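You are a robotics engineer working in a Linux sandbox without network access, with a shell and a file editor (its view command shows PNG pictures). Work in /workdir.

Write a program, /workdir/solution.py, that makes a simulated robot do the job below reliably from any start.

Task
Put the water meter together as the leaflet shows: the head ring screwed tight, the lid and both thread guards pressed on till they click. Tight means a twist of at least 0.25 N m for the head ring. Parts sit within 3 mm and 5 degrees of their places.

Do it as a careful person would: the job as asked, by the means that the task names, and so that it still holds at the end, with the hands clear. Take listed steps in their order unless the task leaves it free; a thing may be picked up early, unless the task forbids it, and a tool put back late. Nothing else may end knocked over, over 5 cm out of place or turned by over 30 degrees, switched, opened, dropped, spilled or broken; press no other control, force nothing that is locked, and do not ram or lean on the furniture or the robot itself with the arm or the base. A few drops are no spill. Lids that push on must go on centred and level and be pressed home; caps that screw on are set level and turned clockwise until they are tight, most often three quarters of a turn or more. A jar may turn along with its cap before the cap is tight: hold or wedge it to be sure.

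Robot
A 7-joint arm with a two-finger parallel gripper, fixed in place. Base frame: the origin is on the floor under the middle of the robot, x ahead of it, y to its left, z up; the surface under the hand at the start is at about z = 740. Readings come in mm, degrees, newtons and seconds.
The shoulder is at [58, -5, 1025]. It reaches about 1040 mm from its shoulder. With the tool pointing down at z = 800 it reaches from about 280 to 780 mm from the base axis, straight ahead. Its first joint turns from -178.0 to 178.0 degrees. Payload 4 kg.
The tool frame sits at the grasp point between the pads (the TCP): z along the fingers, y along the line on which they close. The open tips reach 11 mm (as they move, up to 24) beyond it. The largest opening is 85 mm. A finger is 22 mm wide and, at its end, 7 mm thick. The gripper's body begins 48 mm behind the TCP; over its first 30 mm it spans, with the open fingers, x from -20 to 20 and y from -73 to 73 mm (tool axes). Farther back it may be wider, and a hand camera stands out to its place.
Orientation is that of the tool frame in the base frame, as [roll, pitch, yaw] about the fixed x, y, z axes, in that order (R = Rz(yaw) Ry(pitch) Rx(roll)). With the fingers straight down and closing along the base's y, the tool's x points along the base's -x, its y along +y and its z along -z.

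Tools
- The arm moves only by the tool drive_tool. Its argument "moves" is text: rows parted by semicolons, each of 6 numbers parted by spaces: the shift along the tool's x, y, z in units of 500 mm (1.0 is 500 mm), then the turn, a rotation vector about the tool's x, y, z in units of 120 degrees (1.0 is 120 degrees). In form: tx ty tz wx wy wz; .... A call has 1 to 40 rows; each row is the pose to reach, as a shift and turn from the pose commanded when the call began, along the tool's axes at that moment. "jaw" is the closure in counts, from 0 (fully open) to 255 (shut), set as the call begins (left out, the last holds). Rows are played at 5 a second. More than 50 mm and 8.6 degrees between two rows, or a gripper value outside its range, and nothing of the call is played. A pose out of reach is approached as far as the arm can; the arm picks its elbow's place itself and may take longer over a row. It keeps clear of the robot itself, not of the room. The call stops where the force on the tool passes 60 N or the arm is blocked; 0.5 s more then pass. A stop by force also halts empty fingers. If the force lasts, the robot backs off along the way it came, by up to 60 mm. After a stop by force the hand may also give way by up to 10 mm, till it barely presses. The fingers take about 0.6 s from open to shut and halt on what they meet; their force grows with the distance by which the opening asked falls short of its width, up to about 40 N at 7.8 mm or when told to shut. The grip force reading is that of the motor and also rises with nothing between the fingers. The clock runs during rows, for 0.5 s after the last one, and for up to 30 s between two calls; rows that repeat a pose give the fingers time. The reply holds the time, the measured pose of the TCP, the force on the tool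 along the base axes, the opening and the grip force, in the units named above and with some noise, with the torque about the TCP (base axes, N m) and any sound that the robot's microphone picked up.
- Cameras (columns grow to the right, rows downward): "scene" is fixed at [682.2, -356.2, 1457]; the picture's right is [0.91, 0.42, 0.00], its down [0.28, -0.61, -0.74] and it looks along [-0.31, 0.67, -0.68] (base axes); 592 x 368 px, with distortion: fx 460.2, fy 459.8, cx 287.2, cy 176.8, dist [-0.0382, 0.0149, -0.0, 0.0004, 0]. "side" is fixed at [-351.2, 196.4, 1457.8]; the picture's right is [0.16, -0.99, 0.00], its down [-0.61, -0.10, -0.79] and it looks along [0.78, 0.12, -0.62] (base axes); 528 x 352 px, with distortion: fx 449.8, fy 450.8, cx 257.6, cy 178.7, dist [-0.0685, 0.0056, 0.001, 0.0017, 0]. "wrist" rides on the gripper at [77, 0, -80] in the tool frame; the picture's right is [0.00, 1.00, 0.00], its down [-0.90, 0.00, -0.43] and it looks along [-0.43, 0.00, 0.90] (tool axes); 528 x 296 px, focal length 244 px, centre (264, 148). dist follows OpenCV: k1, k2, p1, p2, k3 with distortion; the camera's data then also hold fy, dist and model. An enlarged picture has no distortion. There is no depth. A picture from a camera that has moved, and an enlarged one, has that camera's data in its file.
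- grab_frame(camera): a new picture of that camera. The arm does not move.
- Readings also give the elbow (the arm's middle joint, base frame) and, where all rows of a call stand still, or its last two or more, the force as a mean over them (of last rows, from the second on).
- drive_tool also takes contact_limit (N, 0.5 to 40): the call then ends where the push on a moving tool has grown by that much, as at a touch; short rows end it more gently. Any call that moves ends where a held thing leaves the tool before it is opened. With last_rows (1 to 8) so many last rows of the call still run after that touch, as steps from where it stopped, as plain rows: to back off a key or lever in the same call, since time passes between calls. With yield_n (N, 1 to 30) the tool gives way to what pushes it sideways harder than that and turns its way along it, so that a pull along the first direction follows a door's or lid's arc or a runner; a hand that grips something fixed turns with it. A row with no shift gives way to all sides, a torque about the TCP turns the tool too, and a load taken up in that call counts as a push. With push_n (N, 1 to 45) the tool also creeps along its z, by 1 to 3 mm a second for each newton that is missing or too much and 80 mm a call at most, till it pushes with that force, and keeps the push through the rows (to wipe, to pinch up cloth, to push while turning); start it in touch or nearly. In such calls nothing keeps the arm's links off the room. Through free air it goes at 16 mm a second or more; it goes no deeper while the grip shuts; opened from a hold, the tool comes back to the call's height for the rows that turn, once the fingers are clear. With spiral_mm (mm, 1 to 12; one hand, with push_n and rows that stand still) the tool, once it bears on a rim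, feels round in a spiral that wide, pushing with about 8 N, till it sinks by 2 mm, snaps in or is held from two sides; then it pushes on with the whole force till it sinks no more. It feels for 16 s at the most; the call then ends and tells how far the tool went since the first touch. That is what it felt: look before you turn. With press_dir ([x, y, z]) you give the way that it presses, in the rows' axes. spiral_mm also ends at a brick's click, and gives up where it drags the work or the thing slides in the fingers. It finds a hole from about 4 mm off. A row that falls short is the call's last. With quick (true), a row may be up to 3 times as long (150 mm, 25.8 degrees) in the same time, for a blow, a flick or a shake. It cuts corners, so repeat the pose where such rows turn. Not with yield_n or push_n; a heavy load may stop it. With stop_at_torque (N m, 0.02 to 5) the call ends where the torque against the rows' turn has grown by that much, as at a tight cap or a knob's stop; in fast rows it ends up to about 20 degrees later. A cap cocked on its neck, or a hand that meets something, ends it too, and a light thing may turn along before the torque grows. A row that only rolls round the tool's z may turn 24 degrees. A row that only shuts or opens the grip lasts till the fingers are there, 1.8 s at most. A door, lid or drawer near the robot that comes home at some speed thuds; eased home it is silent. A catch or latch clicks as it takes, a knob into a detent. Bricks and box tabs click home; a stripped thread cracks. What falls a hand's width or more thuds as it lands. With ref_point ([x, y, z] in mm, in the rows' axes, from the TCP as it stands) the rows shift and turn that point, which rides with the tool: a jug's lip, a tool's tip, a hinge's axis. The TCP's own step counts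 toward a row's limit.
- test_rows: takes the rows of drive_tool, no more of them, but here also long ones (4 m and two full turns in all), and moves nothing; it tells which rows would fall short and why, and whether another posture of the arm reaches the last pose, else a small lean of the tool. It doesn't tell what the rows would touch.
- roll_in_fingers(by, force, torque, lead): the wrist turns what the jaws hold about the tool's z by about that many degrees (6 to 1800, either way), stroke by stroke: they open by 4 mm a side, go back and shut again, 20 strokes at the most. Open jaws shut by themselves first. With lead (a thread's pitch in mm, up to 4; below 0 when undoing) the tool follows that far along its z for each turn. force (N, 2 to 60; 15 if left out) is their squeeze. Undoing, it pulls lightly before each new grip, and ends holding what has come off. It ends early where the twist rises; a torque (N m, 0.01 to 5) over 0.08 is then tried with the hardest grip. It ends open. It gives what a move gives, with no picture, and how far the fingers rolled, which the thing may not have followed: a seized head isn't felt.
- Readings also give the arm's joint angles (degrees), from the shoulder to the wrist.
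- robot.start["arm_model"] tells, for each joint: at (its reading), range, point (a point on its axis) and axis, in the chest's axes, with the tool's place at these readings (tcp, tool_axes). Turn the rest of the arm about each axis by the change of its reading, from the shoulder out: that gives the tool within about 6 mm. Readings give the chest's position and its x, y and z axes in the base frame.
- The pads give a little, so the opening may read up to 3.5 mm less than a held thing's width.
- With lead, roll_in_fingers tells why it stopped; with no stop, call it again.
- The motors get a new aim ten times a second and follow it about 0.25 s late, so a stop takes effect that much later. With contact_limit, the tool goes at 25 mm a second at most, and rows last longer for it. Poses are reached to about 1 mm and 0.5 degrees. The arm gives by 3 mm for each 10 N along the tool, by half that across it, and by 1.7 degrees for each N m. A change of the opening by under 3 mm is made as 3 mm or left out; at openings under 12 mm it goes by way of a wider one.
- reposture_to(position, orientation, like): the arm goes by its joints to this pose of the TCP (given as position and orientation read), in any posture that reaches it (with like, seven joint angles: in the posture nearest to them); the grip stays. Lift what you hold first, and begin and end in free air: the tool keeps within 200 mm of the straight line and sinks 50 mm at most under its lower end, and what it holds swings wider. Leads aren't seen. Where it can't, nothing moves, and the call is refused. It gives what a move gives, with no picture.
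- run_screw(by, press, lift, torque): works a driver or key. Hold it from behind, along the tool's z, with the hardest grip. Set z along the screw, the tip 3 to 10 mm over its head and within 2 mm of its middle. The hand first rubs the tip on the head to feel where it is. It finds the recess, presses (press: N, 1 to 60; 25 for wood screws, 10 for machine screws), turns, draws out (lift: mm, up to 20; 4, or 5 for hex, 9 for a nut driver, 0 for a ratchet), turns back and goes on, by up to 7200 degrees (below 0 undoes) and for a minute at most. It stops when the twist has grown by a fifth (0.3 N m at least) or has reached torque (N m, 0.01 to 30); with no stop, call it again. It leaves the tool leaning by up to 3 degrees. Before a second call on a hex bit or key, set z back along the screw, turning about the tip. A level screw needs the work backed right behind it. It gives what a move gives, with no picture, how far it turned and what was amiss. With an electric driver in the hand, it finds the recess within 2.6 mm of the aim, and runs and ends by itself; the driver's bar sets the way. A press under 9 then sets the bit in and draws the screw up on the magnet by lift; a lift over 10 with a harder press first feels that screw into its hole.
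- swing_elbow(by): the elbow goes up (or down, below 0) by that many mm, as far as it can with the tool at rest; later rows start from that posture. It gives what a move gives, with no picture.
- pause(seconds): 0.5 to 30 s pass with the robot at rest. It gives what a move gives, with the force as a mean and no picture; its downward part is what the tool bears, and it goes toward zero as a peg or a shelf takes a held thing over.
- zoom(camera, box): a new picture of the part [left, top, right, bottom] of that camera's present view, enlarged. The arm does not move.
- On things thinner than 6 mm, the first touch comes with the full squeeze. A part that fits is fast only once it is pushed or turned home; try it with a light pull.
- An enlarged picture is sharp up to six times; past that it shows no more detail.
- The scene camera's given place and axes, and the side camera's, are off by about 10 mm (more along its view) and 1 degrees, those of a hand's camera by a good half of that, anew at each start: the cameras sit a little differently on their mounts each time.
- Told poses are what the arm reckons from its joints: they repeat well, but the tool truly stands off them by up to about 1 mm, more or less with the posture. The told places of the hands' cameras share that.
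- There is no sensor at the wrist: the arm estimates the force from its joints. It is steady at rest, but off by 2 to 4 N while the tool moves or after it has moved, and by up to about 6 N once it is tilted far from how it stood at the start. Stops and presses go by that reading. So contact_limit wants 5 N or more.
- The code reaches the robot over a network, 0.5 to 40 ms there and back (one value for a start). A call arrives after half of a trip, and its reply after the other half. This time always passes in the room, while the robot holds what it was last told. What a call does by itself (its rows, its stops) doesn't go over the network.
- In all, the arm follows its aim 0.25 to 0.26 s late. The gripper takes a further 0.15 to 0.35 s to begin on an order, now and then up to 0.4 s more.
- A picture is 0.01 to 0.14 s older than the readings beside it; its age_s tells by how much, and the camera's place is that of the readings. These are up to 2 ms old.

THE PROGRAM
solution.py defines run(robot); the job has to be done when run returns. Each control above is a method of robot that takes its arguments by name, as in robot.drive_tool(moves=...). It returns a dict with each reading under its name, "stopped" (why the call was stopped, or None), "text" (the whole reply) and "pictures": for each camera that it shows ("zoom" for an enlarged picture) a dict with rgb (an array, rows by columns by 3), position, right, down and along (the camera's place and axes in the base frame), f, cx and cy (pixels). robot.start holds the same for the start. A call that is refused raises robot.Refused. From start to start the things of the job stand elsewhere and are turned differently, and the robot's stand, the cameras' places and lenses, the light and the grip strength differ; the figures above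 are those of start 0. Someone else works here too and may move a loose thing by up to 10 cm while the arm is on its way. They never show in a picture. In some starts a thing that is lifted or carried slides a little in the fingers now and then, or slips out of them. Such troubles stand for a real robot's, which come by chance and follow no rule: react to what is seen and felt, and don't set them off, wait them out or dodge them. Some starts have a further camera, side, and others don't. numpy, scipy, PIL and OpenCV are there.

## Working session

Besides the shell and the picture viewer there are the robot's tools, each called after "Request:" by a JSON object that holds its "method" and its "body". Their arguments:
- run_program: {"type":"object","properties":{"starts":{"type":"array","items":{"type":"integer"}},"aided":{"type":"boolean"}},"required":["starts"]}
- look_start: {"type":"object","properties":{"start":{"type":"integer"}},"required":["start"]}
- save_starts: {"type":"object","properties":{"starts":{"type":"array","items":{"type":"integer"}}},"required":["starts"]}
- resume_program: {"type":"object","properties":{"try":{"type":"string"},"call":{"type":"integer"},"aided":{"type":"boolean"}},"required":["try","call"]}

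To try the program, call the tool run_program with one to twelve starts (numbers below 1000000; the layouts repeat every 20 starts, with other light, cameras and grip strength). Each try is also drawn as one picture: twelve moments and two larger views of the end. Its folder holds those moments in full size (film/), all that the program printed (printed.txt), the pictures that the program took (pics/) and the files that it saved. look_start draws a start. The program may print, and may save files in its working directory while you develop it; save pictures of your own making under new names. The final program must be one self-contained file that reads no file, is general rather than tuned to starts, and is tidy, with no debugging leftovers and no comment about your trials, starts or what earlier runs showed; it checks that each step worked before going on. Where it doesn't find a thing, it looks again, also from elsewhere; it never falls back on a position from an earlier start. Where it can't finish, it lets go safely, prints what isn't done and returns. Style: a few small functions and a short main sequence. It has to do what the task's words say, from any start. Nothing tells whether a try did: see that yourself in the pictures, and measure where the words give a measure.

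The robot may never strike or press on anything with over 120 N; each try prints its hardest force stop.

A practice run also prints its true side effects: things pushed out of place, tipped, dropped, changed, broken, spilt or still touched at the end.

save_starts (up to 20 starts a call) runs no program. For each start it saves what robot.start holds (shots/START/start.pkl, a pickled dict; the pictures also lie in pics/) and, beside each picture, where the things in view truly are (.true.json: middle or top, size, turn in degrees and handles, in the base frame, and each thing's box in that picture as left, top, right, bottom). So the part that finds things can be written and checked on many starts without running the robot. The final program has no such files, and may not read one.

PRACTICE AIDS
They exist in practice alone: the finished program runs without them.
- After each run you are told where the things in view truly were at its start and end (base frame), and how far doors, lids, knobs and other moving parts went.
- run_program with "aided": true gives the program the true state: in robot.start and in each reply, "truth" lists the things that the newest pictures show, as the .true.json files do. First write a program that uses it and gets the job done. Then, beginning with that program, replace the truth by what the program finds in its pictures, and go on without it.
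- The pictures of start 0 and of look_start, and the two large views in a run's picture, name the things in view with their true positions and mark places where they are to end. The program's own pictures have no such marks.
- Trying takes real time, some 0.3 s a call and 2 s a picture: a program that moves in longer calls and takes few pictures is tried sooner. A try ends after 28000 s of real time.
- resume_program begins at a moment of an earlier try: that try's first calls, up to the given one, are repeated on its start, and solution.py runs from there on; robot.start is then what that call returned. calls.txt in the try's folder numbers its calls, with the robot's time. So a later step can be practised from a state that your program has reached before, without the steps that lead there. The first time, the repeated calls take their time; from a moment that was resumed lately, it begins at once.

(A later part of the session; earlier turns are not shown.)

View /workdir/tmp/a.png

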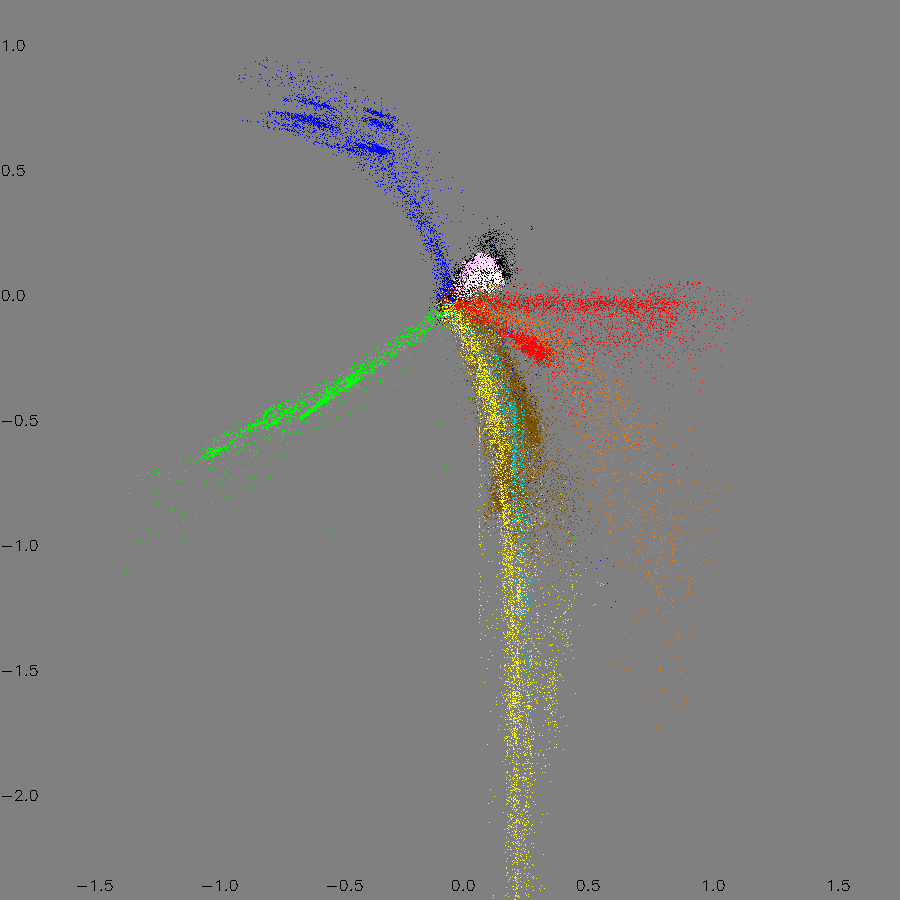

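```bash
cd /workdir
cd dev; cat > p1_motion.py <<'EOF'
"""Assemble the water meter: sieve, cup, impeller, plate, register, seal, head ring, lid, guards.

Lengths are in mm and angles in degrees. A pose is a (position, axes) pair in the base frame.
The heading is the compass direction in which the wrist camera looks when the fingers point down.
"""
from dataclasses import dataclass

import cv2
import numpy as np
from scipy.ndimage import map_coordinates, maximum_filter
from scipy.optimize import least_squares
from scipy.spatial.transform import Rotation

X, Y, Z = np.eye(3)
TABLE = 740.0
SHOULDER = np.array([59.0, 0.0, 1025.0])
WRIST_TO_TCP = 310.0
WRIST_RANGE = (265.0, 722.0)  # usable distance from the shoulder to the wrist
CAMERA_IN_TOOL = np.array([77.0, 0.0, -80.0])


class Trouble(Exception):
    """A step did not work."""


# ---------------------------------------------------------------- geometry

def turn(vector):
    return Rotation.from_rotvec(vector, degrees=True).as_matrix()


def turn_between(axes, other):
    """The rotation vector, in the first frame, that leads to the second."""
    return Rotation.from_matrix(axes.T @ other).as_rotvec(degrees=True)


def unit(v):
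    return v / np.linalg.norm(v, axis=-1, keepdims=True)


def length(v):
    return float(np.linalg.norm(v))


def wrap(angle):
    return (angle + 180) % 360 - 180


def compass(angle):
    return turn(Z * angle)[:, 0]


def bearing(v):
    return float(np.degrees(np.arctan2(v[1], v[0])))


def azimuth(point):
    return bearing(point - SHOULDER)


def at_height(point, z):
    return np.array([point[0], point[1], z])


def swing(a, b):
    """The shortest rotation vector that takes the direction a to b."""
    axis = np.cross(a, b)
    return axis / max(length(axis), 1e-9) * np.degrees(np.arctan2(length(axis), a @ b))


def tool_axes(heading, lean=np.zeros(3)):
    return turn(lean) @ turn(Z * heading) @ np.diag([-1.0, 1.0, -1.0])


def heading_and_lean(axes):
    lean = swing(-Z, axes[:, 2])
    return bearing(-(turn(-lean) @ axes)[:, 0]), lean


def lean_to_reach(point):
    """The least lean of the tool, away from the base or towards it, that reaches the point."""
    axis = np.cross(compass(azimuth(point)), Z)
    for angle in sorted(range(-40, 41), key=abs):
        wrist = point + turn(axis * angle) @ Z * WRIST_TO_TCP
        if WRIST_RANGE[0] < length(wrist - SHOULDER) < WRIST_RANGE[1]:
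            return axis * angle
    raise Trouble('a place is out of reach')


def tip_length(opening):
    """How far the fingertips stand beyond the TCP."""
    return np.sqrt(57.5 ** 2 - (opening / 2 - 5.7) ** 2) - 33.2


# ---------------------------------------------------------------- arm

class Hand:
    """Moves the tool and keeps its latest readings."""

    def __init__(self, robot):
        self.robot = robot
        self.aim = np.eye(3)  # the commanded axes, which rows refer to
        self.read(robot.start)

    def read(self, reply):
        self.reply = reply
        self.pos = np.array(reply['position'], float)
        self.axes = Rotation.from_euler('xyz', reply['orientation'], degrees=True).as_matrix()
        self.force = np.array(reply['contact_force'], float)
        self.opening = reply['opening']
        if length(turn_between(self.aim, self.axes)) > 0.7:
            self.aim = self.axes
        return reply

    def play(self, steps, **options):
        """Run (shift in base axes, tool axes) steps; tell whether the call was stopped."""
        rows = [np.r_[self.aim.T @ shift / 500, turn_between(self.aim, axes) / 120]
                for shift, axes in steps]
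        text = ';'.join(' '.join(f'{v:.6f}' for v in row) for row in rows)
        reply = self.robot.drive_tool(moves=text, **options)
        self.aim = steps[-1][1]
        return bool(self.read(reply)['stopped'])

    def shift(self, offset, axes=None, step=15.0, rest=1, **options):
        """A short straight move. The arm aims at whole millimetres."""
        offset = np.round(offset)
        twist = turn_between(self.aim, self.aim if axes is None else axes)
        count = int(np.clip(np.ceil(max(length(offset) / step, length(twist) / 5)), 1, 38))
        shares = np.r_[np.arange(1, count + 1) / count, np.ones(rest)]
        return self.play([(offset * s, self.aim @ turn(twist * s)) for s in shares], **options)

    def go(self, pos, axes=None, **options):
        return self.shift(pos - self.pos, axes, **options)

    def settle(self, pos, axes=None):
        """Come as near to a close pose as the arm can."""
        self.go(pos, axes)
        if np.abs(pos - self.pos).max() > 0.6:
            self.go(pos)

    def travel(self, pos, heading, lean=None, speed=40.0):
        """A long, smooth move that keeps the last joint in range and stays off the base."""
        lean = lean_to_reach(pos) if lean is None else lean
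        start, (heading0, lean0) = self.pos, heading_and_lean(self.aim)
        roll0 = self.reply['joint angles'][6]
        roll0 += wrap(heading0 - azimuth(start) + 180 - roll0)
        roll = wrap(heading - azimuth(pos) + 180)
        sweep = roll - roll0 + wrap(azimuth(pos) - azimuth(start))
        if abs(sweep) > 300 and abs(roll0 + wrap(roll - roll0)) < 190:
            sweep = wrap(sweep)
        need = max(length(pos - start) / speed, np.hypot(sweep, length(lean - lean0)) / 7.5)
        count = int(np.ceil(1.5 * need)) + 1
        nearest = min(330, length((start - SHOULDER)[:2]), length((pos - SHOULDER)[:2]))
        path = []
        for s in np.arange(1, count + 1) / count:
            s = s * s * (3 - 2 * s)
            point = start + (pos - start) * s
            point += compass(azimuth(point)) * max(0, nearest - length((point - SHOULDER)[:2]))
            path.append((point, tool_axes(heading0 + sweep * s, lean0 + (lean - lean0) * s)))
        path.append(path[-1])
        for first in range(0, len(path), 20):
            if self.play([(p - self.pos, axes) for p, axes in path[first:first + 20]]):
                raise Trouble('the arm was stopped on its way: ' + self.reply['stopped'])
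        if length(self.pos - pos) > 8:
            raise Trouble('the arm did not reach its place')

    def jaws(self, opening):
        counts = int(np.clip(round((85.2 - opening) * 3), 0, 255))
        self.play([(np.zeros(3), self.aim)], jaw=counts)

    def rise(self, z):
        if self.pos[2] < z - 1:
            self.travel(at_height(self.pos, z), *heading_and_lean(self.aim)[:1])
EOF
cat > p2_vision.py <<'EOF'


# ---------------------------------------------------------------- pictures

COLOURS = {  # by lightness and by log(R/G) and log(B/G), each less that of the table
    'black': lambda light, r, b: (light < -0.6) & (abs(r) < 0.4) & (abs(b) < 0.45),
    'white': lambda light, r, b: (light > 0.08) & (r + b > 0.1) & (r < 0.3) & (abs(b - 0.13) < 0.2),
    'blue': lambda light, r, b: (b > 0.3) & (r < 0.0),
    'green': lambda light, r, b: (r < -0.22) & (b < -0.08),
    'red': lambda light, r, b: (r > 0.35) & (b > -0.42 * r),
    'orange': lambda light, r, b: (r > 0.4) & (b < -0.42 * r) & (b > -3.2 * (r - 0.25)),
    'gold': lambda light, r, b: (b < -0.22) & (r > -0.02) & (r < 0.6) & (b < -1.1 * r),
    'yellow': lambda light, r, b: (b < -0.3) & (r > -0.05) & (r < 0.13 - 0.17 * b),
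}


class View:
    """A wrist picture. The mount is the camera's true shift and turn from where it is told."""

    def __init__(self, picture, mount):
        self.rgb, self.mount = picture['rgb'], mount
        self.f, self.centre = picture['f'], np.array([picture['cx'], picture['cy']]) - 0.5
        told = np.column_stack([picture[name] for name in ('right', 'down', 'along')])
        self.told = np.array(picture['position'], float), Rotation.from_matrix(told).as_matrix()
        self.smooth = cv2.GaussianBlur(np.sqrt(self.rgb.astype(np.float32) / 255), (0, 0), 1.0)

    def pose(self, mount=None):
        mount = self.mount if mount is None else mount
        return self.told[0] + self.told[1] @ mount[:3], self.told[1] @ turn(mount[3:])

    def project(self, points, mount=None):
        eye, axes = self.pose(mount)
        seen = (points - eye) @ axes
        return self.f * seen[..., :2] / np.maximum(seen[..., 2:], 1) + self.centre

    def hit(self, pixels, z):
        """Where the rays through these pixels meet a level plane."""
        eye, axes = self.pose()
        flat = (np.asarray(pixels, float) - self.centre) / self.f
        rays = flat @ axes[:, :2].T + axes[:, 2]
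        return eye + rays * (z - eye[2]) / rays[..., 2:]

    def tones(self):
        logs = np.log(cv2.GaussianBlur(self.rgb.astype(np.float32), (0, 0), 0.6) + 8)
        return np.dstack([logs[..., 1], logs[..., 0] - logs[..., 1], logs[..., 2] - logs[..., 1]])

    def table_tone(self):
        tones = self.tones()
        light, r, b = tones.transpose(2, 0, 1)
        greenish = (r + b < -0.12) & (abs(r + 0.1) < 0.15) & (b > -0.4) & (light > 4)
        if greenish.sum() < 200:
            return np.array([4.9, -0.12, -0.19])
        return np.median(tones[greenish & (r + b <= np.median((r + b)[greenish]))], axis=0)

    def mask(self, colour):
        if not hasattr(self, 'relative'):
            self.relative = (self.tones() - self.table_tone()).transpose(2, 0, 1)
        return COLOURS[colour](*self.relative).astype(np.float32)


class Plan:
    """A square of a level plane, on which a picture is seen as from straight above."""

    def __init__(self, view, middle, half, cell):
        steps = np.arange(-half, half + cell, cell)
        self.points = middle + steps[None, :, None] * X + steps[:, None, None] * Y
        self.pixels = view.project(self.points).astype(np.float32)
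        self.cell = cell

    def draw(self, image):
        return cv2.remap(image, self.pixels, None, cv2.INTER_LINEAR)

    def offsets(self, half):
        steps = np.arange(-(half // self.cell), half // self.cell + 1) * self.cell
        return np.meshgrid(steps, steps)

    @staticmethod
    def mean(layer, region):
        return cv2.filter2D(layer, -1, region.astype(np.float32) / region.sum())

    def peaks(self, score, least):
        best = (score == maximum_filter(score, int(30 / self.cell))) & (score > least)
        return sorted(zip(*np.nonzero(best)), key=lambda cell: -score[cell])


def spot_housings(view, middle, half):
    """Brass discs with a pipe on either side: (score, place on the table, pipe direction)."""
    plan = Plan(view, at_height(middle, TABLE + 42), half, 2.5)
    brass = plan.draw(view.mask('gold'))
    x, y = plan.offsets(82)
    scores, angles = [], range(0, 180, 4)
    for angle in angles:
        along, across = np.tensordot(turn(Z * angle)[:2, :2].T, [x, y], 1)
        body = np.hypot(x, y) - 28
        gap = np.minimum(body, np.maximum(abs(along) - 66, abs(across) - 14))
        pipes = [plan.mean(brass, (gap < -1) & (side * along > 32)) for side in (1, -1)]
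        filled = (np.minimum(*pipes) + plan.mean(brass, body < -3)) / 2
        scores.append(filled - plan.mean(brass, (gap > 3) & (gap < 14)))
    score, best = np.max(scores, axis=0), np.argmax(scores, axis=0)
    return [(score[cell], at_height(plan.points[cell], TABLE), angles[best[cell]])
            for cell in plan.peaks(score, 0.55)]
EOF
cat > t1.py <<'EOF'
exec(open('p1_motion.py').read()+open('p2_vision.py').read())
import pickle,time
np.set_printoptions(precision=1,suppress=True,linewidth=200)
for i in range(20):
    s=pickle.load(open(f'/workdir/shots/{i}/start.pkl','rb')); v=View(s['pictures']['wrist'],np.zeros(6))
    t=time.time(); r=spot_housings(v,v.hit(v.centre,TABLE),600)
    sc=View(s['pictures']['scene'],np.zeros(6)); aim=sc.hit(sc.centre,TABLE)
    r2=spot_housings(sc,aim,700)
    print(i,[(round(float(a),2),b[:2],c) for a,b,c in r],'| aim',aim[:2],[(round(float(a),2),b[:2],c) for a,b,c in r2],round(time.time()-t,1))
EOF
python3 t1.py | sed 's/array//g'
```

```text
0 [(0.79, ([447.4, 323.6]), 132)] | aim [356.7 354.4] [(0.77, ([456.7, 304.4]), 136), (0.7, ([399.2, 109.4]), 124)] 4.0
1 [(0.86, ([585. , 392.6]), 136), (0.65, ([702.5, 312.6]), 16)] | aim [585.7 276.5] [(0.81, ([585.7, 379. ]), 136), (0.72, ([710.7, 296.5]), 164)] 4.0
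2 [(0.87, ([492.4,  69.1]), 92), (0.65, ([617.4,  -0.9]), 136)] | aim [533.7 123.7] [(0.84, ([511.2,  61.2]), 88), (0.6, ([638.7, -21.3]), 32)] 4.0
3 [(0.7, ([602.3, 263.6]), 168), (0.64, ([479.8, 361.1]), 136)] | aim [408.3 488.1] [(0.67, ([623.3, 253.1]), 92), (0.65, ([493.3, 358.1]), 136), (0.56, ([118.3, 590.6]), 112)] 3.9
4 [(0.74, ([476.1, 359.9]), 136), (0.63, ([433.6, 529.9]), 16)] | aim [458.5 494.9] [(0.86, ([471. , 357.4]), 136), (0.73, ([433.5, 519.9]), 92), (0.68, ([898.5, -82.6]), 136)] 3.9
5 [(0.79, ([495.5, -85.3]), 92), (0.57, ([510.5,  29.7]), 144)] | aim [ 513.2 -231.1] [(0.71, ([493.2, -78.6]), 92), (0.69, ([500.7,  43.9]), 136)] 4.0
6 [(0.79, ([482.9, 493. ]), 136), (0.73, ([625.4, 435.5]), 44)] | aim [531.9 339. ] [(0.84, ([459.4, 521.5]), 136), (0.69, ([594.4, 474. ]), 160)] 3.9
7 [(0.82, ([417. , 430.3]), 136)] | aim [225.9 477. ] [(0.79, ([433.4, 394.5]), 132), (0.73, ([300.9, 197. ]), 136)] 3.9
8 [(0.78, ([364.5, 463.8]), 136), (0.59, ([447. , 391.3]), 4)] | aim [431.9 308.7] [(0.75, ([449.4, 386.2]), 164), (0.59, ([356.9, 463.7]), 132), (0.56, ([379.4, 456.2]), 176)] 3.9
9 [(0.81, ([449.6, 331.3]), 136), (0.71, ([602.1, 293.8]), 176)] | aim [426.2 427.9] [(0.82, ([446.2, 302.9]), 136), (0.63, ([603.7, 257.9]), 92)] 3.9
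10 [(0.7, ([ 479.8, -768. ]), 92), (0.68, ([ 609.8, -460.5]), 168)] | aim [ 626.9 -246.2] [(0.69, ([ 604.4, -458.7]), 124), (0.67, ([ 464.4, -773.7]), 120)] 3.9
11 [(0.79, ([454.8, 539.1]), 136)] | aim [532.2 417.8] [(0.81, ([427.2, 542.8]), 136), (0.61, ([384.7, 320.3]), 156), (0.61, ([1204.7,  815.3]), 12), (0.61, ([1157.2,  807.8]), 12)] 3.9
12 [(0.85, ([483.3, 431.5]), 136), (0.62, ([588.3, 476.5]), 44)] | aim [573.6 440.2] [(0.73, ([466.1, 417.7]), 136), (0.66, ([563.6, 462.7]), 172)] 3.9
13 [(0.79, ([418.3, 364.8]), 132), (0.62, ([538.3, 247.3]), 176)] | aim [531.6 341.7] [(0.75, ([414.1, 344.2]), 136), (0.7, ([534.1, 224.2]), 168), (0.64, ([ 861.6, -125.8]), 140)] 3.9
14 [(0.63, ([358.9, 407.1]), 176)] | aim [352.6 473.5] [(0.86, ([487.6, 346. ]), 136), (0.58, ([357.6, 386. ]), 108)] 3.9
15 [(0.73, ([452.5, 593.2]), 16)] | aim [564.  277.9] [(0.73, ([449. , 595.4]), 164), (0.67, ([331.5, 345.4]), 164), (0.65, ([889. ,   5.4]), 156), (0.6, ([1261.5,  877.9]), 172), (0.57, ([464. , 462.9]), 0), (0.57, ([1236.5,  877.9]), 16)] 3.9
16 [(0.8, ([519.8, 337.7]), 136), (0.56, ([619.8,  80.2]), 0)] | aim [647.4 237.3] [(0.7, ([537.4, 312.3]), 140), (0.65, ([622.4,  62.3]), 156)] 4.0
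17 [(0.78, ([413.4, 357.8]), 136), (0.6, ([368.4, 130.3]), 124)] | aim [292.2 381.4] [(0.71, ([424.7, 343.9]), 136), (0.57, ([387.2, 108.9]), 108)] 4.0
18 [] | aim [515.4 264.4] [(0.7, ([317.9, 601.9]), 156), (0.63, ([1145.4,  111.9]), 152), (0.61, ([1167.9,   99.4]), 152), (0.58, ([382.9, 449.4]), 148), (0.57, ([365.4, 454.4]), 132)] 4.0
19 [(0.81, ([455.2, 393.9]), 136)] | aim [232.8 527.8] [(0.72, ([432.8, 172.8]), 136), (0.66, ([455.3, 405.3]), 136), (0.62, ([440.3, 432.8]), 128)] 4.0
```

```bash
cd /workdir/dev; python3 - <<'EOF'
s=open('p2_vision.py').read()
s=s[:s.index('def spot_housings')]
s+='''def spot_housings(view, middle, half):
    """Brass discs with a pipe on either side, as (score, pose), the best first."""
    plan = Plan(view, at_height(middle, TABLE + 42), half, 2.5)
    brass = plan.draw(view.mask('gold'))
    x, y = plan.offsets(82)
    body = np.hypot(x, y) - 28
    disc = plan.mean(brass, body < -3)
    rows, columns = np.nonzero(disc > 0.7)
    if not len(rows):
        return []
    crop = np.s_[max(rows.min() - 35, 0):rows.max() + 35, max(columns.min() - 35, 0):columns.max() + 35]
    scores, angles = [], range(0, 180, 6)
    for angle in angles:
        along, across = np.tensordot(turn(Z * angle)[:2, :2].T, [x, y], 1)
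        gap = np.minimum(body, np.maximum(abs(along) - 66, abs(across) - 14))
        pipes = [plan.mean(brass[crop], (gap < -1) & (side * along > 36)) for side in (1, -1)]
        scores.append(np.minimum(*pipes) * disc[crop] - plan.mean(brass[crop], (gap > 3) & (gap < 14)))
    score, best = np.max(scores, axis=0), np.argmax(scores, axis=0)
    return [(score[cell], (at_height(plan.points[crop][cell], TABLE), turn(Z * angles[best[cell]])))
            for cell in plan.peaks(score, 0.4)]
'''
open('p2_vision.py','w').write(s)
EOF
cat > p3_fit.py <<'EOF'


# ---------------------------------------------------------------- fitting shapes to edges

def circle(radius, z, count=48):
    angles = (np.arange(count) + 0.5) * 2 * np.pi / count
    out = np.outer(np.cos(angles), X) + np.outer(np.sin(angles), Y)
    return radius * out + z * Z, np.cross(Z, out)


def line(a, b):
    count = max(2, int(length(b - a) / 2.5))
    return np.linspace(a, b, count + 2)[1:-1], np.tile(unit(b - a), (count, 1))


def flanks(a, b, radius, eye):
    """The two outlines of a cylinder from a to b."""
    axis = unit(b - a)
    to_eye = eye - a - axis * ((eye - a) @ axis)
    if length(to_eye) < 1.5 * radius:
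        return []
    near = radius / length(to_eye)
    side = np.cross(axis, unit(to_eye)) * np.sqrt(1 - near ** 2)
    return [line(a + radius * out, b + radius * out)
            for out in (near * unit(to_eye) + side, near * unit(to_eye) - side)]


class Round:
    """A turned shape: its outline as (radius, z) from the foot up, and the hole in its top."""

    def __init__(self, outline, hole=0.0):
        self.outline, self.hole = np.array(outline, float), hole
        self.radius, self.height = self.outline.max(axis=0)

    def curves(self, eye):
        curves = [circle(r, z) for r, z in self.outline]
        if self.hole:
            curves.append(circle(self.hole, self.height))
        for (r, z), (r1, z1) in zip(self.outline, self.outline[1:]):
            if r == r1 and z1 - z > 6:
                curves += flanks(z * Z, z1 * Z, r, eye)
        return curves

    def width(self, points):
        return np.hypot(points[..., 0], points[..., 1])

    def edges(self, eye):
        """Points and tangents of the edges that an eye at this place in the shape's frame sees."""
        points, tangents = map(np.vstack, zip(*self.curves(eye)))
        rays = points[:, None] + unit(eye - points)[:, None] * np.arange(0.7, 90, 0.7)[:, None]
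        outer = np.interp(rays[..., 2], *self.outline.T[::-1], left=0, right=0)
        seen = ~((self.width(rays) < outer - 0.1) & (self.width(rays) > self.hole + 0.1)).any(axis=1)
        return points[seen], tangents[seen]


class Housing(Round):
    """The meter's body; its pipes run along x."""

    def __init__(self):
        super().__init__([(23.5, 20), (23.5, 49), (28.5, 49), (28.5, 54), (23.8, 54), (23.8, 66)], 22)

    def curves(self, eye):
        curves = [circle(28.5, 49), circle(28.5, 54), circle(22, 66)]
        for way in (X, -X):
            for start, end, radius in ((32, 44, 13), (46, 51, 16), (52, 64, 13)):
                curves += flanks(way * start + PIPE_Z * Z, way * end + PIPE_Z * Z, radius, eye)
        return curves


class Guard(Round):
    """An eight-sided cap, open at z = 0."""

    BORE = 14.0

    def __init__(self):
        super().__init__([(16.5, 0), (16.5, 18), (15.5, 19)])

    def width(self, points):
        x, y = abs(points[..., 0]), abs(points[..., 1])
        return np.maximum(np.maximum(x, y), (x + y) / np.sqrt(2))

    def curves(self, eye):
        corners = circle(1 / np.cos(np.pi / 8), 0, 8)[0]
        loops = [corners * r + z * Z for r, z in self.outline]
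        curves = [line(a, b) for loop in loops for a, b in zip(loop, np.roll(loop, 1, axis=0))]
        return curves + [line(a, b) for a, b in zip(loops[0], loops[1])]


PIPE_Z, PIPE_END = 36.0, 65.0
HOUSING = Housing()


def moved(pose, change):
    """A pose shifted along and turned about its own axes."""
    return pose[0] + pose[1] @ change[:3], pose[1] @ turn(change[3:])


def placed(points, pose):
    return pose[0] + points @ pose[1].T


class Edges:
    """How strongly a picture changes across each edge of a shape, near where that should lie."""

    def __init__(self, view, shape, pose, reach):
        eye = view.pose()[0]
        points, tangents = shape.edges((eye - pose[0]) @ pose[1])
        pixels = view.project(placed(points, pose))
        along = unit(view.project(placed(points + 0.1 * tangents, pose)) - pixels)
        inside = ((pixels > 3) & (pixels < np.array(view.rgb.shape[1::-1]) - 4)).all(axis=1)
        if inside.sum() < 20:
            raise Trouble('a thing is out of view')
        self.view, self.points, self.pixels = view, points[inside], pixels[inside]
        self.normals = along[inside, ::-1] * [1, -1]
        self.scale = view.f / length(placed(self.points, pose).mean(axis=0) - eye)
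        self.steps = np.arange(-np.ceil(reach * self.scale) - 2, np.ceil(reach * self.scale) + 2.1, 0.5)
        across = self.pixels[:, None] + self.normals[:, None] * self.steps[:, None]
        samples = np.float32([across + along[inside, None] * s for s in (-1.5, 0, 1.5)])
        colours = np.mean([[map_coordinates(view.smooth[..., c], grid[..., ::-1].T, order=1, mode='nearest').T
                            for c in range(3)] for grid in samples], axis=0)
        self.slope = np.linalg.norm(np.gradient(colours, 0.5, axis=2), axis=0)
        self.crest = (self.slope == maximum_filter(self.slope, (1, 5))) & (self.slope > 0.007)
        self.crest[:, [0, -1]] = False
        self.snap(reach)

    def offsets(self, pose, mount=None):
        """How far, in pixels, this pose puts the edges from where they were looked for."""
        return ((self.view.project(placed(self.points, pose), mount) - self.pixels) * self.normals).sum(1)

    def snap(self, reach):
        """Choose for each point the strong, near edge."""
        worth = self.crest * np.minimum(self.slope, 0.03) * np.exp(-(self.steps / self.scale / reach) ** 2)
        best = np.clip(worth.argmax(axis=1), 1, len(self.steps) - 2)
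        a, b, c = (self.slope[np.arange(len(best)), best + k] for k in (-1, 0, 1))
        self.found = worth.max(axis=1) > 0
        self.at = self.steps[best] + self.found * 0.25 * (a - c) / np.minimum(a - 2 * b + c, -1e-9)

    def misses(self, pose, mount=None):
        return ((self.offsets(pose, mount) - self.at) / self.scale)[self.found]

    def support(self, pose):
        return float((abs(self.misses(pose)) < 0.3).sum() / len(self.points))

    def search(self, pose, freedom):
        """The change of pose, on a grid, that puts most points on edges."""
        axes = [np.linspace(-f, f, 2 * min(int(f / step), 14) + 1) if f >= step else [0.0]
                for f, step in zip(freedom, [0.6] * 3 + [2.0] * 3)]
        grid = np.stack(np.meshgrid(*axes), -1).reshape(-1, 6)
        rates = np.array([self.offsets(moved(pose, 0.1 * e)) / 0.1 for e in np.eye(6)])
        worth = np.float32(self.crest * np.minimum(self.slope, 0.03))
        worth = cv2.GaussianBlur(worth, (int(3 * self.scale) * 2 + 1, 1), 0.7 * self.scale)
        cells = np.clip(np.float32(grid) @ np.float32(2 * rates) + len(self.steps) / 2, 0, len(self.steps) - 1)
        score = worth[np.arange(len(worth)), cells.astype(int)].mean(axis=1)
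        return grid[np.argmax(score * (1 - 0.03 * ((grid / np.maximum(freedom, 1e-6)) ** 2).sum(axis=1)))]


def fit(view, shape, guess, freedom):
    """Fit a pose within about `freedom` (along and about its own axes) of the guess."""
    freedom = np.maximum(np.array(freedom, float), 1e-3)
    reach = length(freedom[:3]) + np.radians(freedom[3:].max()) * shape.radius + 1
    change = Edges(view, shape, guess, reach).search(guess, freedom)
    for reach in (1.0, 0.6, 0.4):
        edges = Edges(view, shape, moved(guess, change), reach)
        change = least_squares(lambda c: np.r_[edges.misses(moved(guess, c)), 0.15 * c / freedom], change,
                               loss='cauchy', f_scale=reach / 3, x_scale=freedom, max_nfev=12).x
    return moved(guess, change), edges
EOF
cat > p4_eye.py <<'EOF'


# ---------------------------------------------------------------- looking

class Eye:
    """The wrist camera, with its mount error once that is measured."""

    def __init__(self, hand):
        self.hand, self.mount = hand, np.zeros(6)
        self.lens = hand.robot.start['pictures']['wrist']
        self.in_tool = hand.axes.T @ View(self.lens, self.mount).told[1]

    def look(self):
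        return View(self.hand.robot.grab_frame(camera='wrist')['pictures']['wrist'], self.mount)

    def zoom(self, point, radius):
        """An enlarged picture of what lies within the radius of a point."""
        hand, lens = self.hand, self.lens
        seen = ((point - hand.pos) @ hand.axes - CAMERA_IN_TOOL) @ self.in_tool - self.mount[:3]
        seen = seen @ turn(self.mount[3:])
        size = np.array(lens['rgb'].shape[1::-1])
        middle = np.clip(lens['f'] * seen[:2] / seen[2] + [lens['cx'], lens['cy']], 0, size)
        half = max(lens['f'] * radius / seen[2], 26)
        box = np.r_[np.maximum(middle - half, 0), np.minimum(middle + half, size)]
        reply = hand.robot.zoom(camera='wrist', box=[int(v) for v in box])
        return View(reply['pictures']['zoom'], self.mount)

    def aim(self, point, heading, height, back):
        """Bring the camera so high over a point and so far short of it."""
        camera = point + height * Z - back * compass(heading)
        lean = np.zeros(3)
        for _ in range(6):
            pos = camera - tool_axes(heading, lean) @ CAMERA_IN_TOOL
            lean = (lean + lean_to_reach(pos)) / 2
        self.hand.travel(pos, heading)


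def roll_at(point, heading):
    """About where the last joint stands for this heading; 0 is the middle of its range."""
    return wrap(heading - azimuth(point) + 180)


def sweep(eye):
    """Pictures of the table all round the front of the robot."""
    hand, views = eye.hand, []
    bearings = [-35, 20, 75]
    for angle in sorted(bearings, reverse=azimuth(hand.pos) > 20):
        hand.travel(at_height(SHOULDER + 390 * compass(angle), TABLE + 390), angle - 25)
        views.append(eye.look())
    return views


def see_housing(eye, pose):
    """Fit the housing in a new picture."""
    view = eye.zoom(pose[0] + 45 * Z, 62)
    found = spot_housings(view, pose[0], 110)
    if not found:
        raise Trouble('the housing is not in view')
    pos, axes = found[0][1]
    if axes[:, 0] @ pose[1][:, 0] < 0:
        axes = axes @ turn(180 * Z)
    return fit(view, HOUSING, (pos, axes), [5, 5, 12, 0, 0, 6])
EOF
cat > hook.py <<'EOF'


# ================================================================ dev hooks
import pickle, time, traceback
np.set_printoptions(precision=2, suppress=True, linewidth=200)
def LOG(*a):
    with open('log.txt','a') as f: print(*a,file=f)
class Spy:
    def __init__(s,robot):
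        s.r=robot; s.start=robot.start; s.Refused=robot.Refused; s.n=0; s.last=robot.start
    def __getattr__(s,name):
        def call(**kw):
            s.n+=1
            r=getattr(s.r,name)(**kw)
            k={a:b for a,b in kw.items() if a!='moves'}
            if 'position' in r:
                s.last=r
                extra=[l for l in r['text'].split('\n') if l.split(':')[0] not in ('time_s','position','orientation','contact_force','moment','opening','grasp_force','joint angles','elbow','chest position','chest axes',"joints allow a turn about the tool's z of")]
                LOG(f"  #{s.n} t{r['time_s']} {'' if name=='drive_tool' else name}{k or ''} r{kw.get('moves','').count(';')+1} P{r['position']} O{r['orientation']} F{r['contact_force']} M{r['moment']} op{r['opening']} g{r['grasp_force']} J{[round(j) for j in r['joint angles']]}",*extra)
            else: LOG(f"  #{s.n} {name} {k}")
            for c,p in r.get('pictures',{}).items(): p['n']=s.n; p['hand']=(s.last['position'],s.last['orientation'],s.last['opening'])
            s.pics=getattr(s,'pics',[])+[p for p in r.get('pictures',{}).values()]
            return r
        return call
EOF
cat > x_collect.py <<'EOF'
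def run(robot):
    robot=Spy(robot)
    try:
        hand=Hand(robot); eye=Eye(hand)
        views=sweep(eye)
        found=[f for v in views for f in spot_housings(v,v.hit(v.centre,TABLE),600)]
        LOG([(s,p[0],bearing(p[1][:,0])) for s,p in found])
        sc=View(robot.start['pictures']['scene'],np.zeros(6)); aim=sc.hit(sc.centre,TABLE)
        pose=min(found,key=lambda f:length(f[1][0]-aim)/500-f[0])[1]
        h=bearing(pose[1][:,0]); h=h if roll_at(pose[0],h)>0 else h+180
        pose=(pose[0],turn(Z*h)); top=pose[0]+54*Z
        robot.tags=[]
        for dh,height,back in [(0,260,40),(0,150,20),(0,140,77),(-90,140,77),(-90,250,20),(-180,260,120),(-180,150,20),(-180,140,77)]:
            eye.aim(top,h+dh,height,back); eye.zoom(pose[0]+45*Z,70)
        for u,v in [(230,-110),(0,-110),(-230,-110)]:
            P=placed(np.array([u,v,0.]),pose)
            eye.aim(P,azimuth(P)-30,400,70); eye.look()
        T=[t for t in robot.start.get('truth',[]) if t['name'] in ('sieve basket','measuring cup','impeller','bearing plate','dial register','seal ring','head ring','dial lid','thread guard')]
        T.sort(key=lambda t:azimuth(np.array(t['centre'])))
        for t in T:
            P=at_height(t['centre'],TABLE)
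            eye.aim(P,azimuth(P)-45,250,55); eye.look(); eye.zoom(np.array(t['centre']),42)
    except Exception: LOG(traceback.format_exc()); print('FAIL')
    pickle.dump(dict(pics=robot.pics,truth=robot.start.get('truth'),pose=pose,T=T),open('data.pkl','wb'))
EOF
cat > build.sh <<'EOF'
#!/bin/bash
cd /workdir/dev; if [ -n "$1" ]; then cat p[0-9]*.py hook.py "$@" > ../solution.py; else cat p[0-9]*.py > ../solution.py; fi; python3 -m py_compile ../solution.py && wc -l ../solution.py
EOF
chmod +x build.sh; ./build.sh x_collect.py
cat > t1.py <<'EOF'
exec(open('p1_motion.py').read()+open('p2_vision.py').read())
import pickle,time
np.set_printoptions(precision=0,suppress=True,linewidth=200)
for i in range(20):
    s=pickle.load(open(f'/workdir/shots/{i}/start.pkl','rb')); v=View(s['pictures']['wrist'],np.zeros(6))
    t=time.time(); r=spot_housings(v,v.hit(v.centre,TABLE),600)
    print(i,[(round(float(a),2),b[0][:2]) for a,b in r],round(time.time()-t,1),end='; ')
EOF
python3 t1.py | sed 's/array//g'
```

```text
554 ../solution.py
0 [(0.67, ([447., 324.]))] 0.2; 1 [(0.73, ([585., 393.]))] 0.2; 2 [(0.8, ([490.,  69.]))] 0.3; 3 [(0.56, ([602., 264.])), (0.49, ([482., 361.]))] 0.3; 4 [(0.6, ([476., 360.]))] 0.2; 5 [(0.72, ([495., -85.]))] 0.2; 6 [(0.68, ([483., 495.])), (0.52, ([625., 435.]))] 0.2; 7 [(0.73, ([414., 433.]))] 0.2; 8 [(0.66, ([364., 461.]))] 0.1; 9 [(0.69, ([450., 331.])), (0.57, ([602., 294.]))] 0.2; 10 [(0.54, ([ 477., -765.])), (0.49, ([ 610., -460.]))] 0.4; 11 [(0.74, ([455., 539.]))] 0.2; 12 [(0.75, ([481., 432.]))] 0.1; 13 [(0.67, ([421., 362.]))] 0.2; 14 [(0.48, ([359., 407.]))] 0.3; 15 [(0.66, ([452., 591.]))] 0.2; 16 [(0.7, ([522., 338.]))] 0.2; 17 [(0.61, ([413., 358.]))] 0.2; 18 [] 0.2; 19 [(0.73, ([455., 391.]))] 0.1; 
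```

Request:
{"method": "run_program", "body": {"starts": [20,21,22], "aided": true}}

```text
start 20: the program crashed; ended at 4 s after 1 calls; force stops 0; side effects: none; picture: runs/008_start20/film.png
truly, at the start (base frame, mm): sieve basket middle [250.0, 366.0, 752.0], turned 73.0 degrees; measuring cup middle [326.0, 639.0, 755.0], turned -177.0 degrees; impeller middle [380.0, 243.0, 763.0], turned 166.0 degrees; bearing plate middle [356.0, 390.0, 747.0], turned 27.0 degrees; dial register middle [145.0, 442.0, 752.0], turned 141.0 degrees; seal ring middle [491.0, 159.0, 752.0], turned -45.0 degrees; head ring middle [405.0, 106.0, 771.0], turned 14.0 degrees; dial lid middle [544.0, 77.0, 746.0], turned 64.0 degrees; thread guard middle [294.0, 429.0, 756.0], turned -127.0 degrees; thread guard middle [358.0, 191.0, 756.0], turned -102.0 degrees; leaflet middle [654.0, 472.0, 873.0], turned -27.0 degrees
truly, at the end (base frame, mm): sieve basket middle [250.0, 366.0, 752.0], turned 73.0 degrees; measuring cup middle [326.0, 639.0, 755.0], turned -177.0 degrees; impeller middle [380.0, 243.0, 763.0], turned 166.0 degrees; bearing plate middle [356.0, 390.0, 747.0], turned 27.0 degrees; dial register middle [145.0, 442.0, 752.0], turned 141.0 degrees; seal ring middle [491.0, 159.0, 752.0], turned -45.0 degrees; head ring middle [405.0, 106.0, 771.0], turned 14.0 degrees; dial lid middle [544.0, 77.0, 746.0], turned 64.0 degrees; thread guard middle [294.0, 429.0, 756.0], turned -127.0 degrees; thread guard middle [358.0, 191.0, 756.0], turned -102.0 degrees
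FAIL
Traceback (most recent call last):
  File "solution.py", line 554, in run
    pickle.dump(dict(pics=robot.pics,truth=robot.start.get('truth'),pose=pose,T=T),open('data.pkl','wb'))
                                                                         ^^^^
UnboundLocalError: cannot access local variable 'pose' where it is not associated with a value

start 21: the program crashed; ended at 3 s after 1 calls; force stops 0; side effects: none; picture: runs/008_start21/film.png
truly, at the start (base frame, mm): sieve basket middle [542.0, 186.0, 752.0], turned 145.0 degrees; measuring cup middle [653.0, 506.0, 755.0], turned -168.0 degrees; impeller middle [396.0, 412.0, 763.0], turned 51.0 degrees; bearing plate middle [535.0, 641.0, 747.0], turned 161.0 degrees; dial register middle [297.0, 565.0, 752.0], turned 131.0 degrees; seal ring middle [633.0, 230.0, 752.0], turned -45.0 degrees; head ring middle [720.0, 313.0, 771.0], turned -16.0 degrees; dial lid middle [813.0, 206.0, 746.0], turned -152.0 degrees; thread guard middle [424.0, 483.0, 756.0], turned -72.0 degrees; thread guard middle [512.0, 276.0, 756.0], turned -132.0 degrees; seal tin middle [198.0, 679.0, 748.0], turned -45.0 degrees
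truly, at the end (base frame, mm): sieve basket middle [542.0, 186.0, 752.0], turned 145.0 degrees; measuring cup middle [653.0, 506.0, 755.0], turned -168.0 degrees; impeller middle [396.0, 412.0, 763.0], turned 51.0 degrees; bearing plate middle [535.0, 641.0, 747.0], turned 161.0 degrees; dial register middle [297.0, 565.0, 752.0], turned 131.0 degrees; seal ring middle [633.0, 230.0, 752.0], turned -45.0 degrees; head ring middle [720.0, 313.0, 771.0], turned -16.0 degrees; dial lid middle [813.0, 206.0, 746.0], turned -152.0 degrees; thread guard middle [424.0, 483.0, 756.0], turned -72.0 degrees; thread guard middle [512.0, 276.0, 756.0], turned -132.0 degrees
FAIL
Traceback (most recent call last):
  File "solution.py", line 554, in run
    pickle.dump(dict(pics=robot.pics,truth=robot.start.get('truth'),pose=pose,T=T),open('data.pkl','wb'))
                                                                         ^^^^
UnboundLocalError: cannot access local variable 'pose' where it is not associated with a value

start 22: the program crashed; ended at 3 s after 1 calls; force stops 0; side effects: none; picture: runs/008_start22/film.png
truly, at the start (base frame, mm): sieve basket middle [511.0, 333.0, 752.0], turned -75.0 degrees; measuring cup middle [341.0, 244.0, 755.0], turned -157.0 degrees; impeller middle [525.0, 215.0, 763.0], turned 178.0 degrees; bearing plate middle [442.0, 334.0, 747.0], turned -64.0 degrees; dial register middle [563.0, -100.0, 752.0], turned -58.0 degrees; seal ring middle [410.0, -85.0, 752.0], turned -90.0 degrees; head ring middle [633.0, -16.0, 771.0], turned 159.0 degrees; dial lid middle [289.0, -49.0, 746.0], turned 127.0 degrees; thread guard middle [441.0, -11.0, 756.0], turned -125.0 degrees; thread guard middle [381.0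, 84.0, 756.0], turned -146.0 degrees; seal tin middle [420.0, 540.0, 748.0], turned -90.0 degrees; brown mailer right inner wall middle [415.0, 643.0, 741.0], turned to 0.0 degrees (shut 90.0, open 0.0)
truly, at the end (base frame, mm): sieve basket middle [511.0, 333.0, 752.0], turned -75.0 degrees; measuring cup middle [341.0, 244.0, 755.0], turned -157.0 degrees; impeller middle [525.0, 215.0, 763.0], turned 178.0 degrees; bearing plate middle [442.0, 334.0, 747.0], turned -64.0 degrees; dial register middle [563.0, -100.0, 752.0], turned -58.0 degrees; seal ring middle [410.0, -85.0, 752.0], turned -90.0 degrees; head ring middle [633.0, -16.0, 771.0], turned 159.0 degrees; dial lid middle [289.0, -49.0, 746.0], turned 127.0 degrees; thread guard middle [441.0, -11.0, 756.0], turned -125.0 degrees; thread guard middle [381.0, 84.0, 756.0], turned -146.0 degrees
truly, parts that move: brown mailer right inner wall turns from 90 (shut) to 0 (open) degrees: 0 at the start, 0 to 0 on the way, 0 at the end
FAIL
Traceback (most recent call last):
  File "solution.py", line 554, in run
    pickle.dump(dict(pics=robot.pics,truth=robot.start.get('truth'),pose=pose,T=T),open('data.pkl','wb'))
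                                                                         ^^^^
UnboundLocalError: cannot access local variable 'pose' where it is not associated with a value
```

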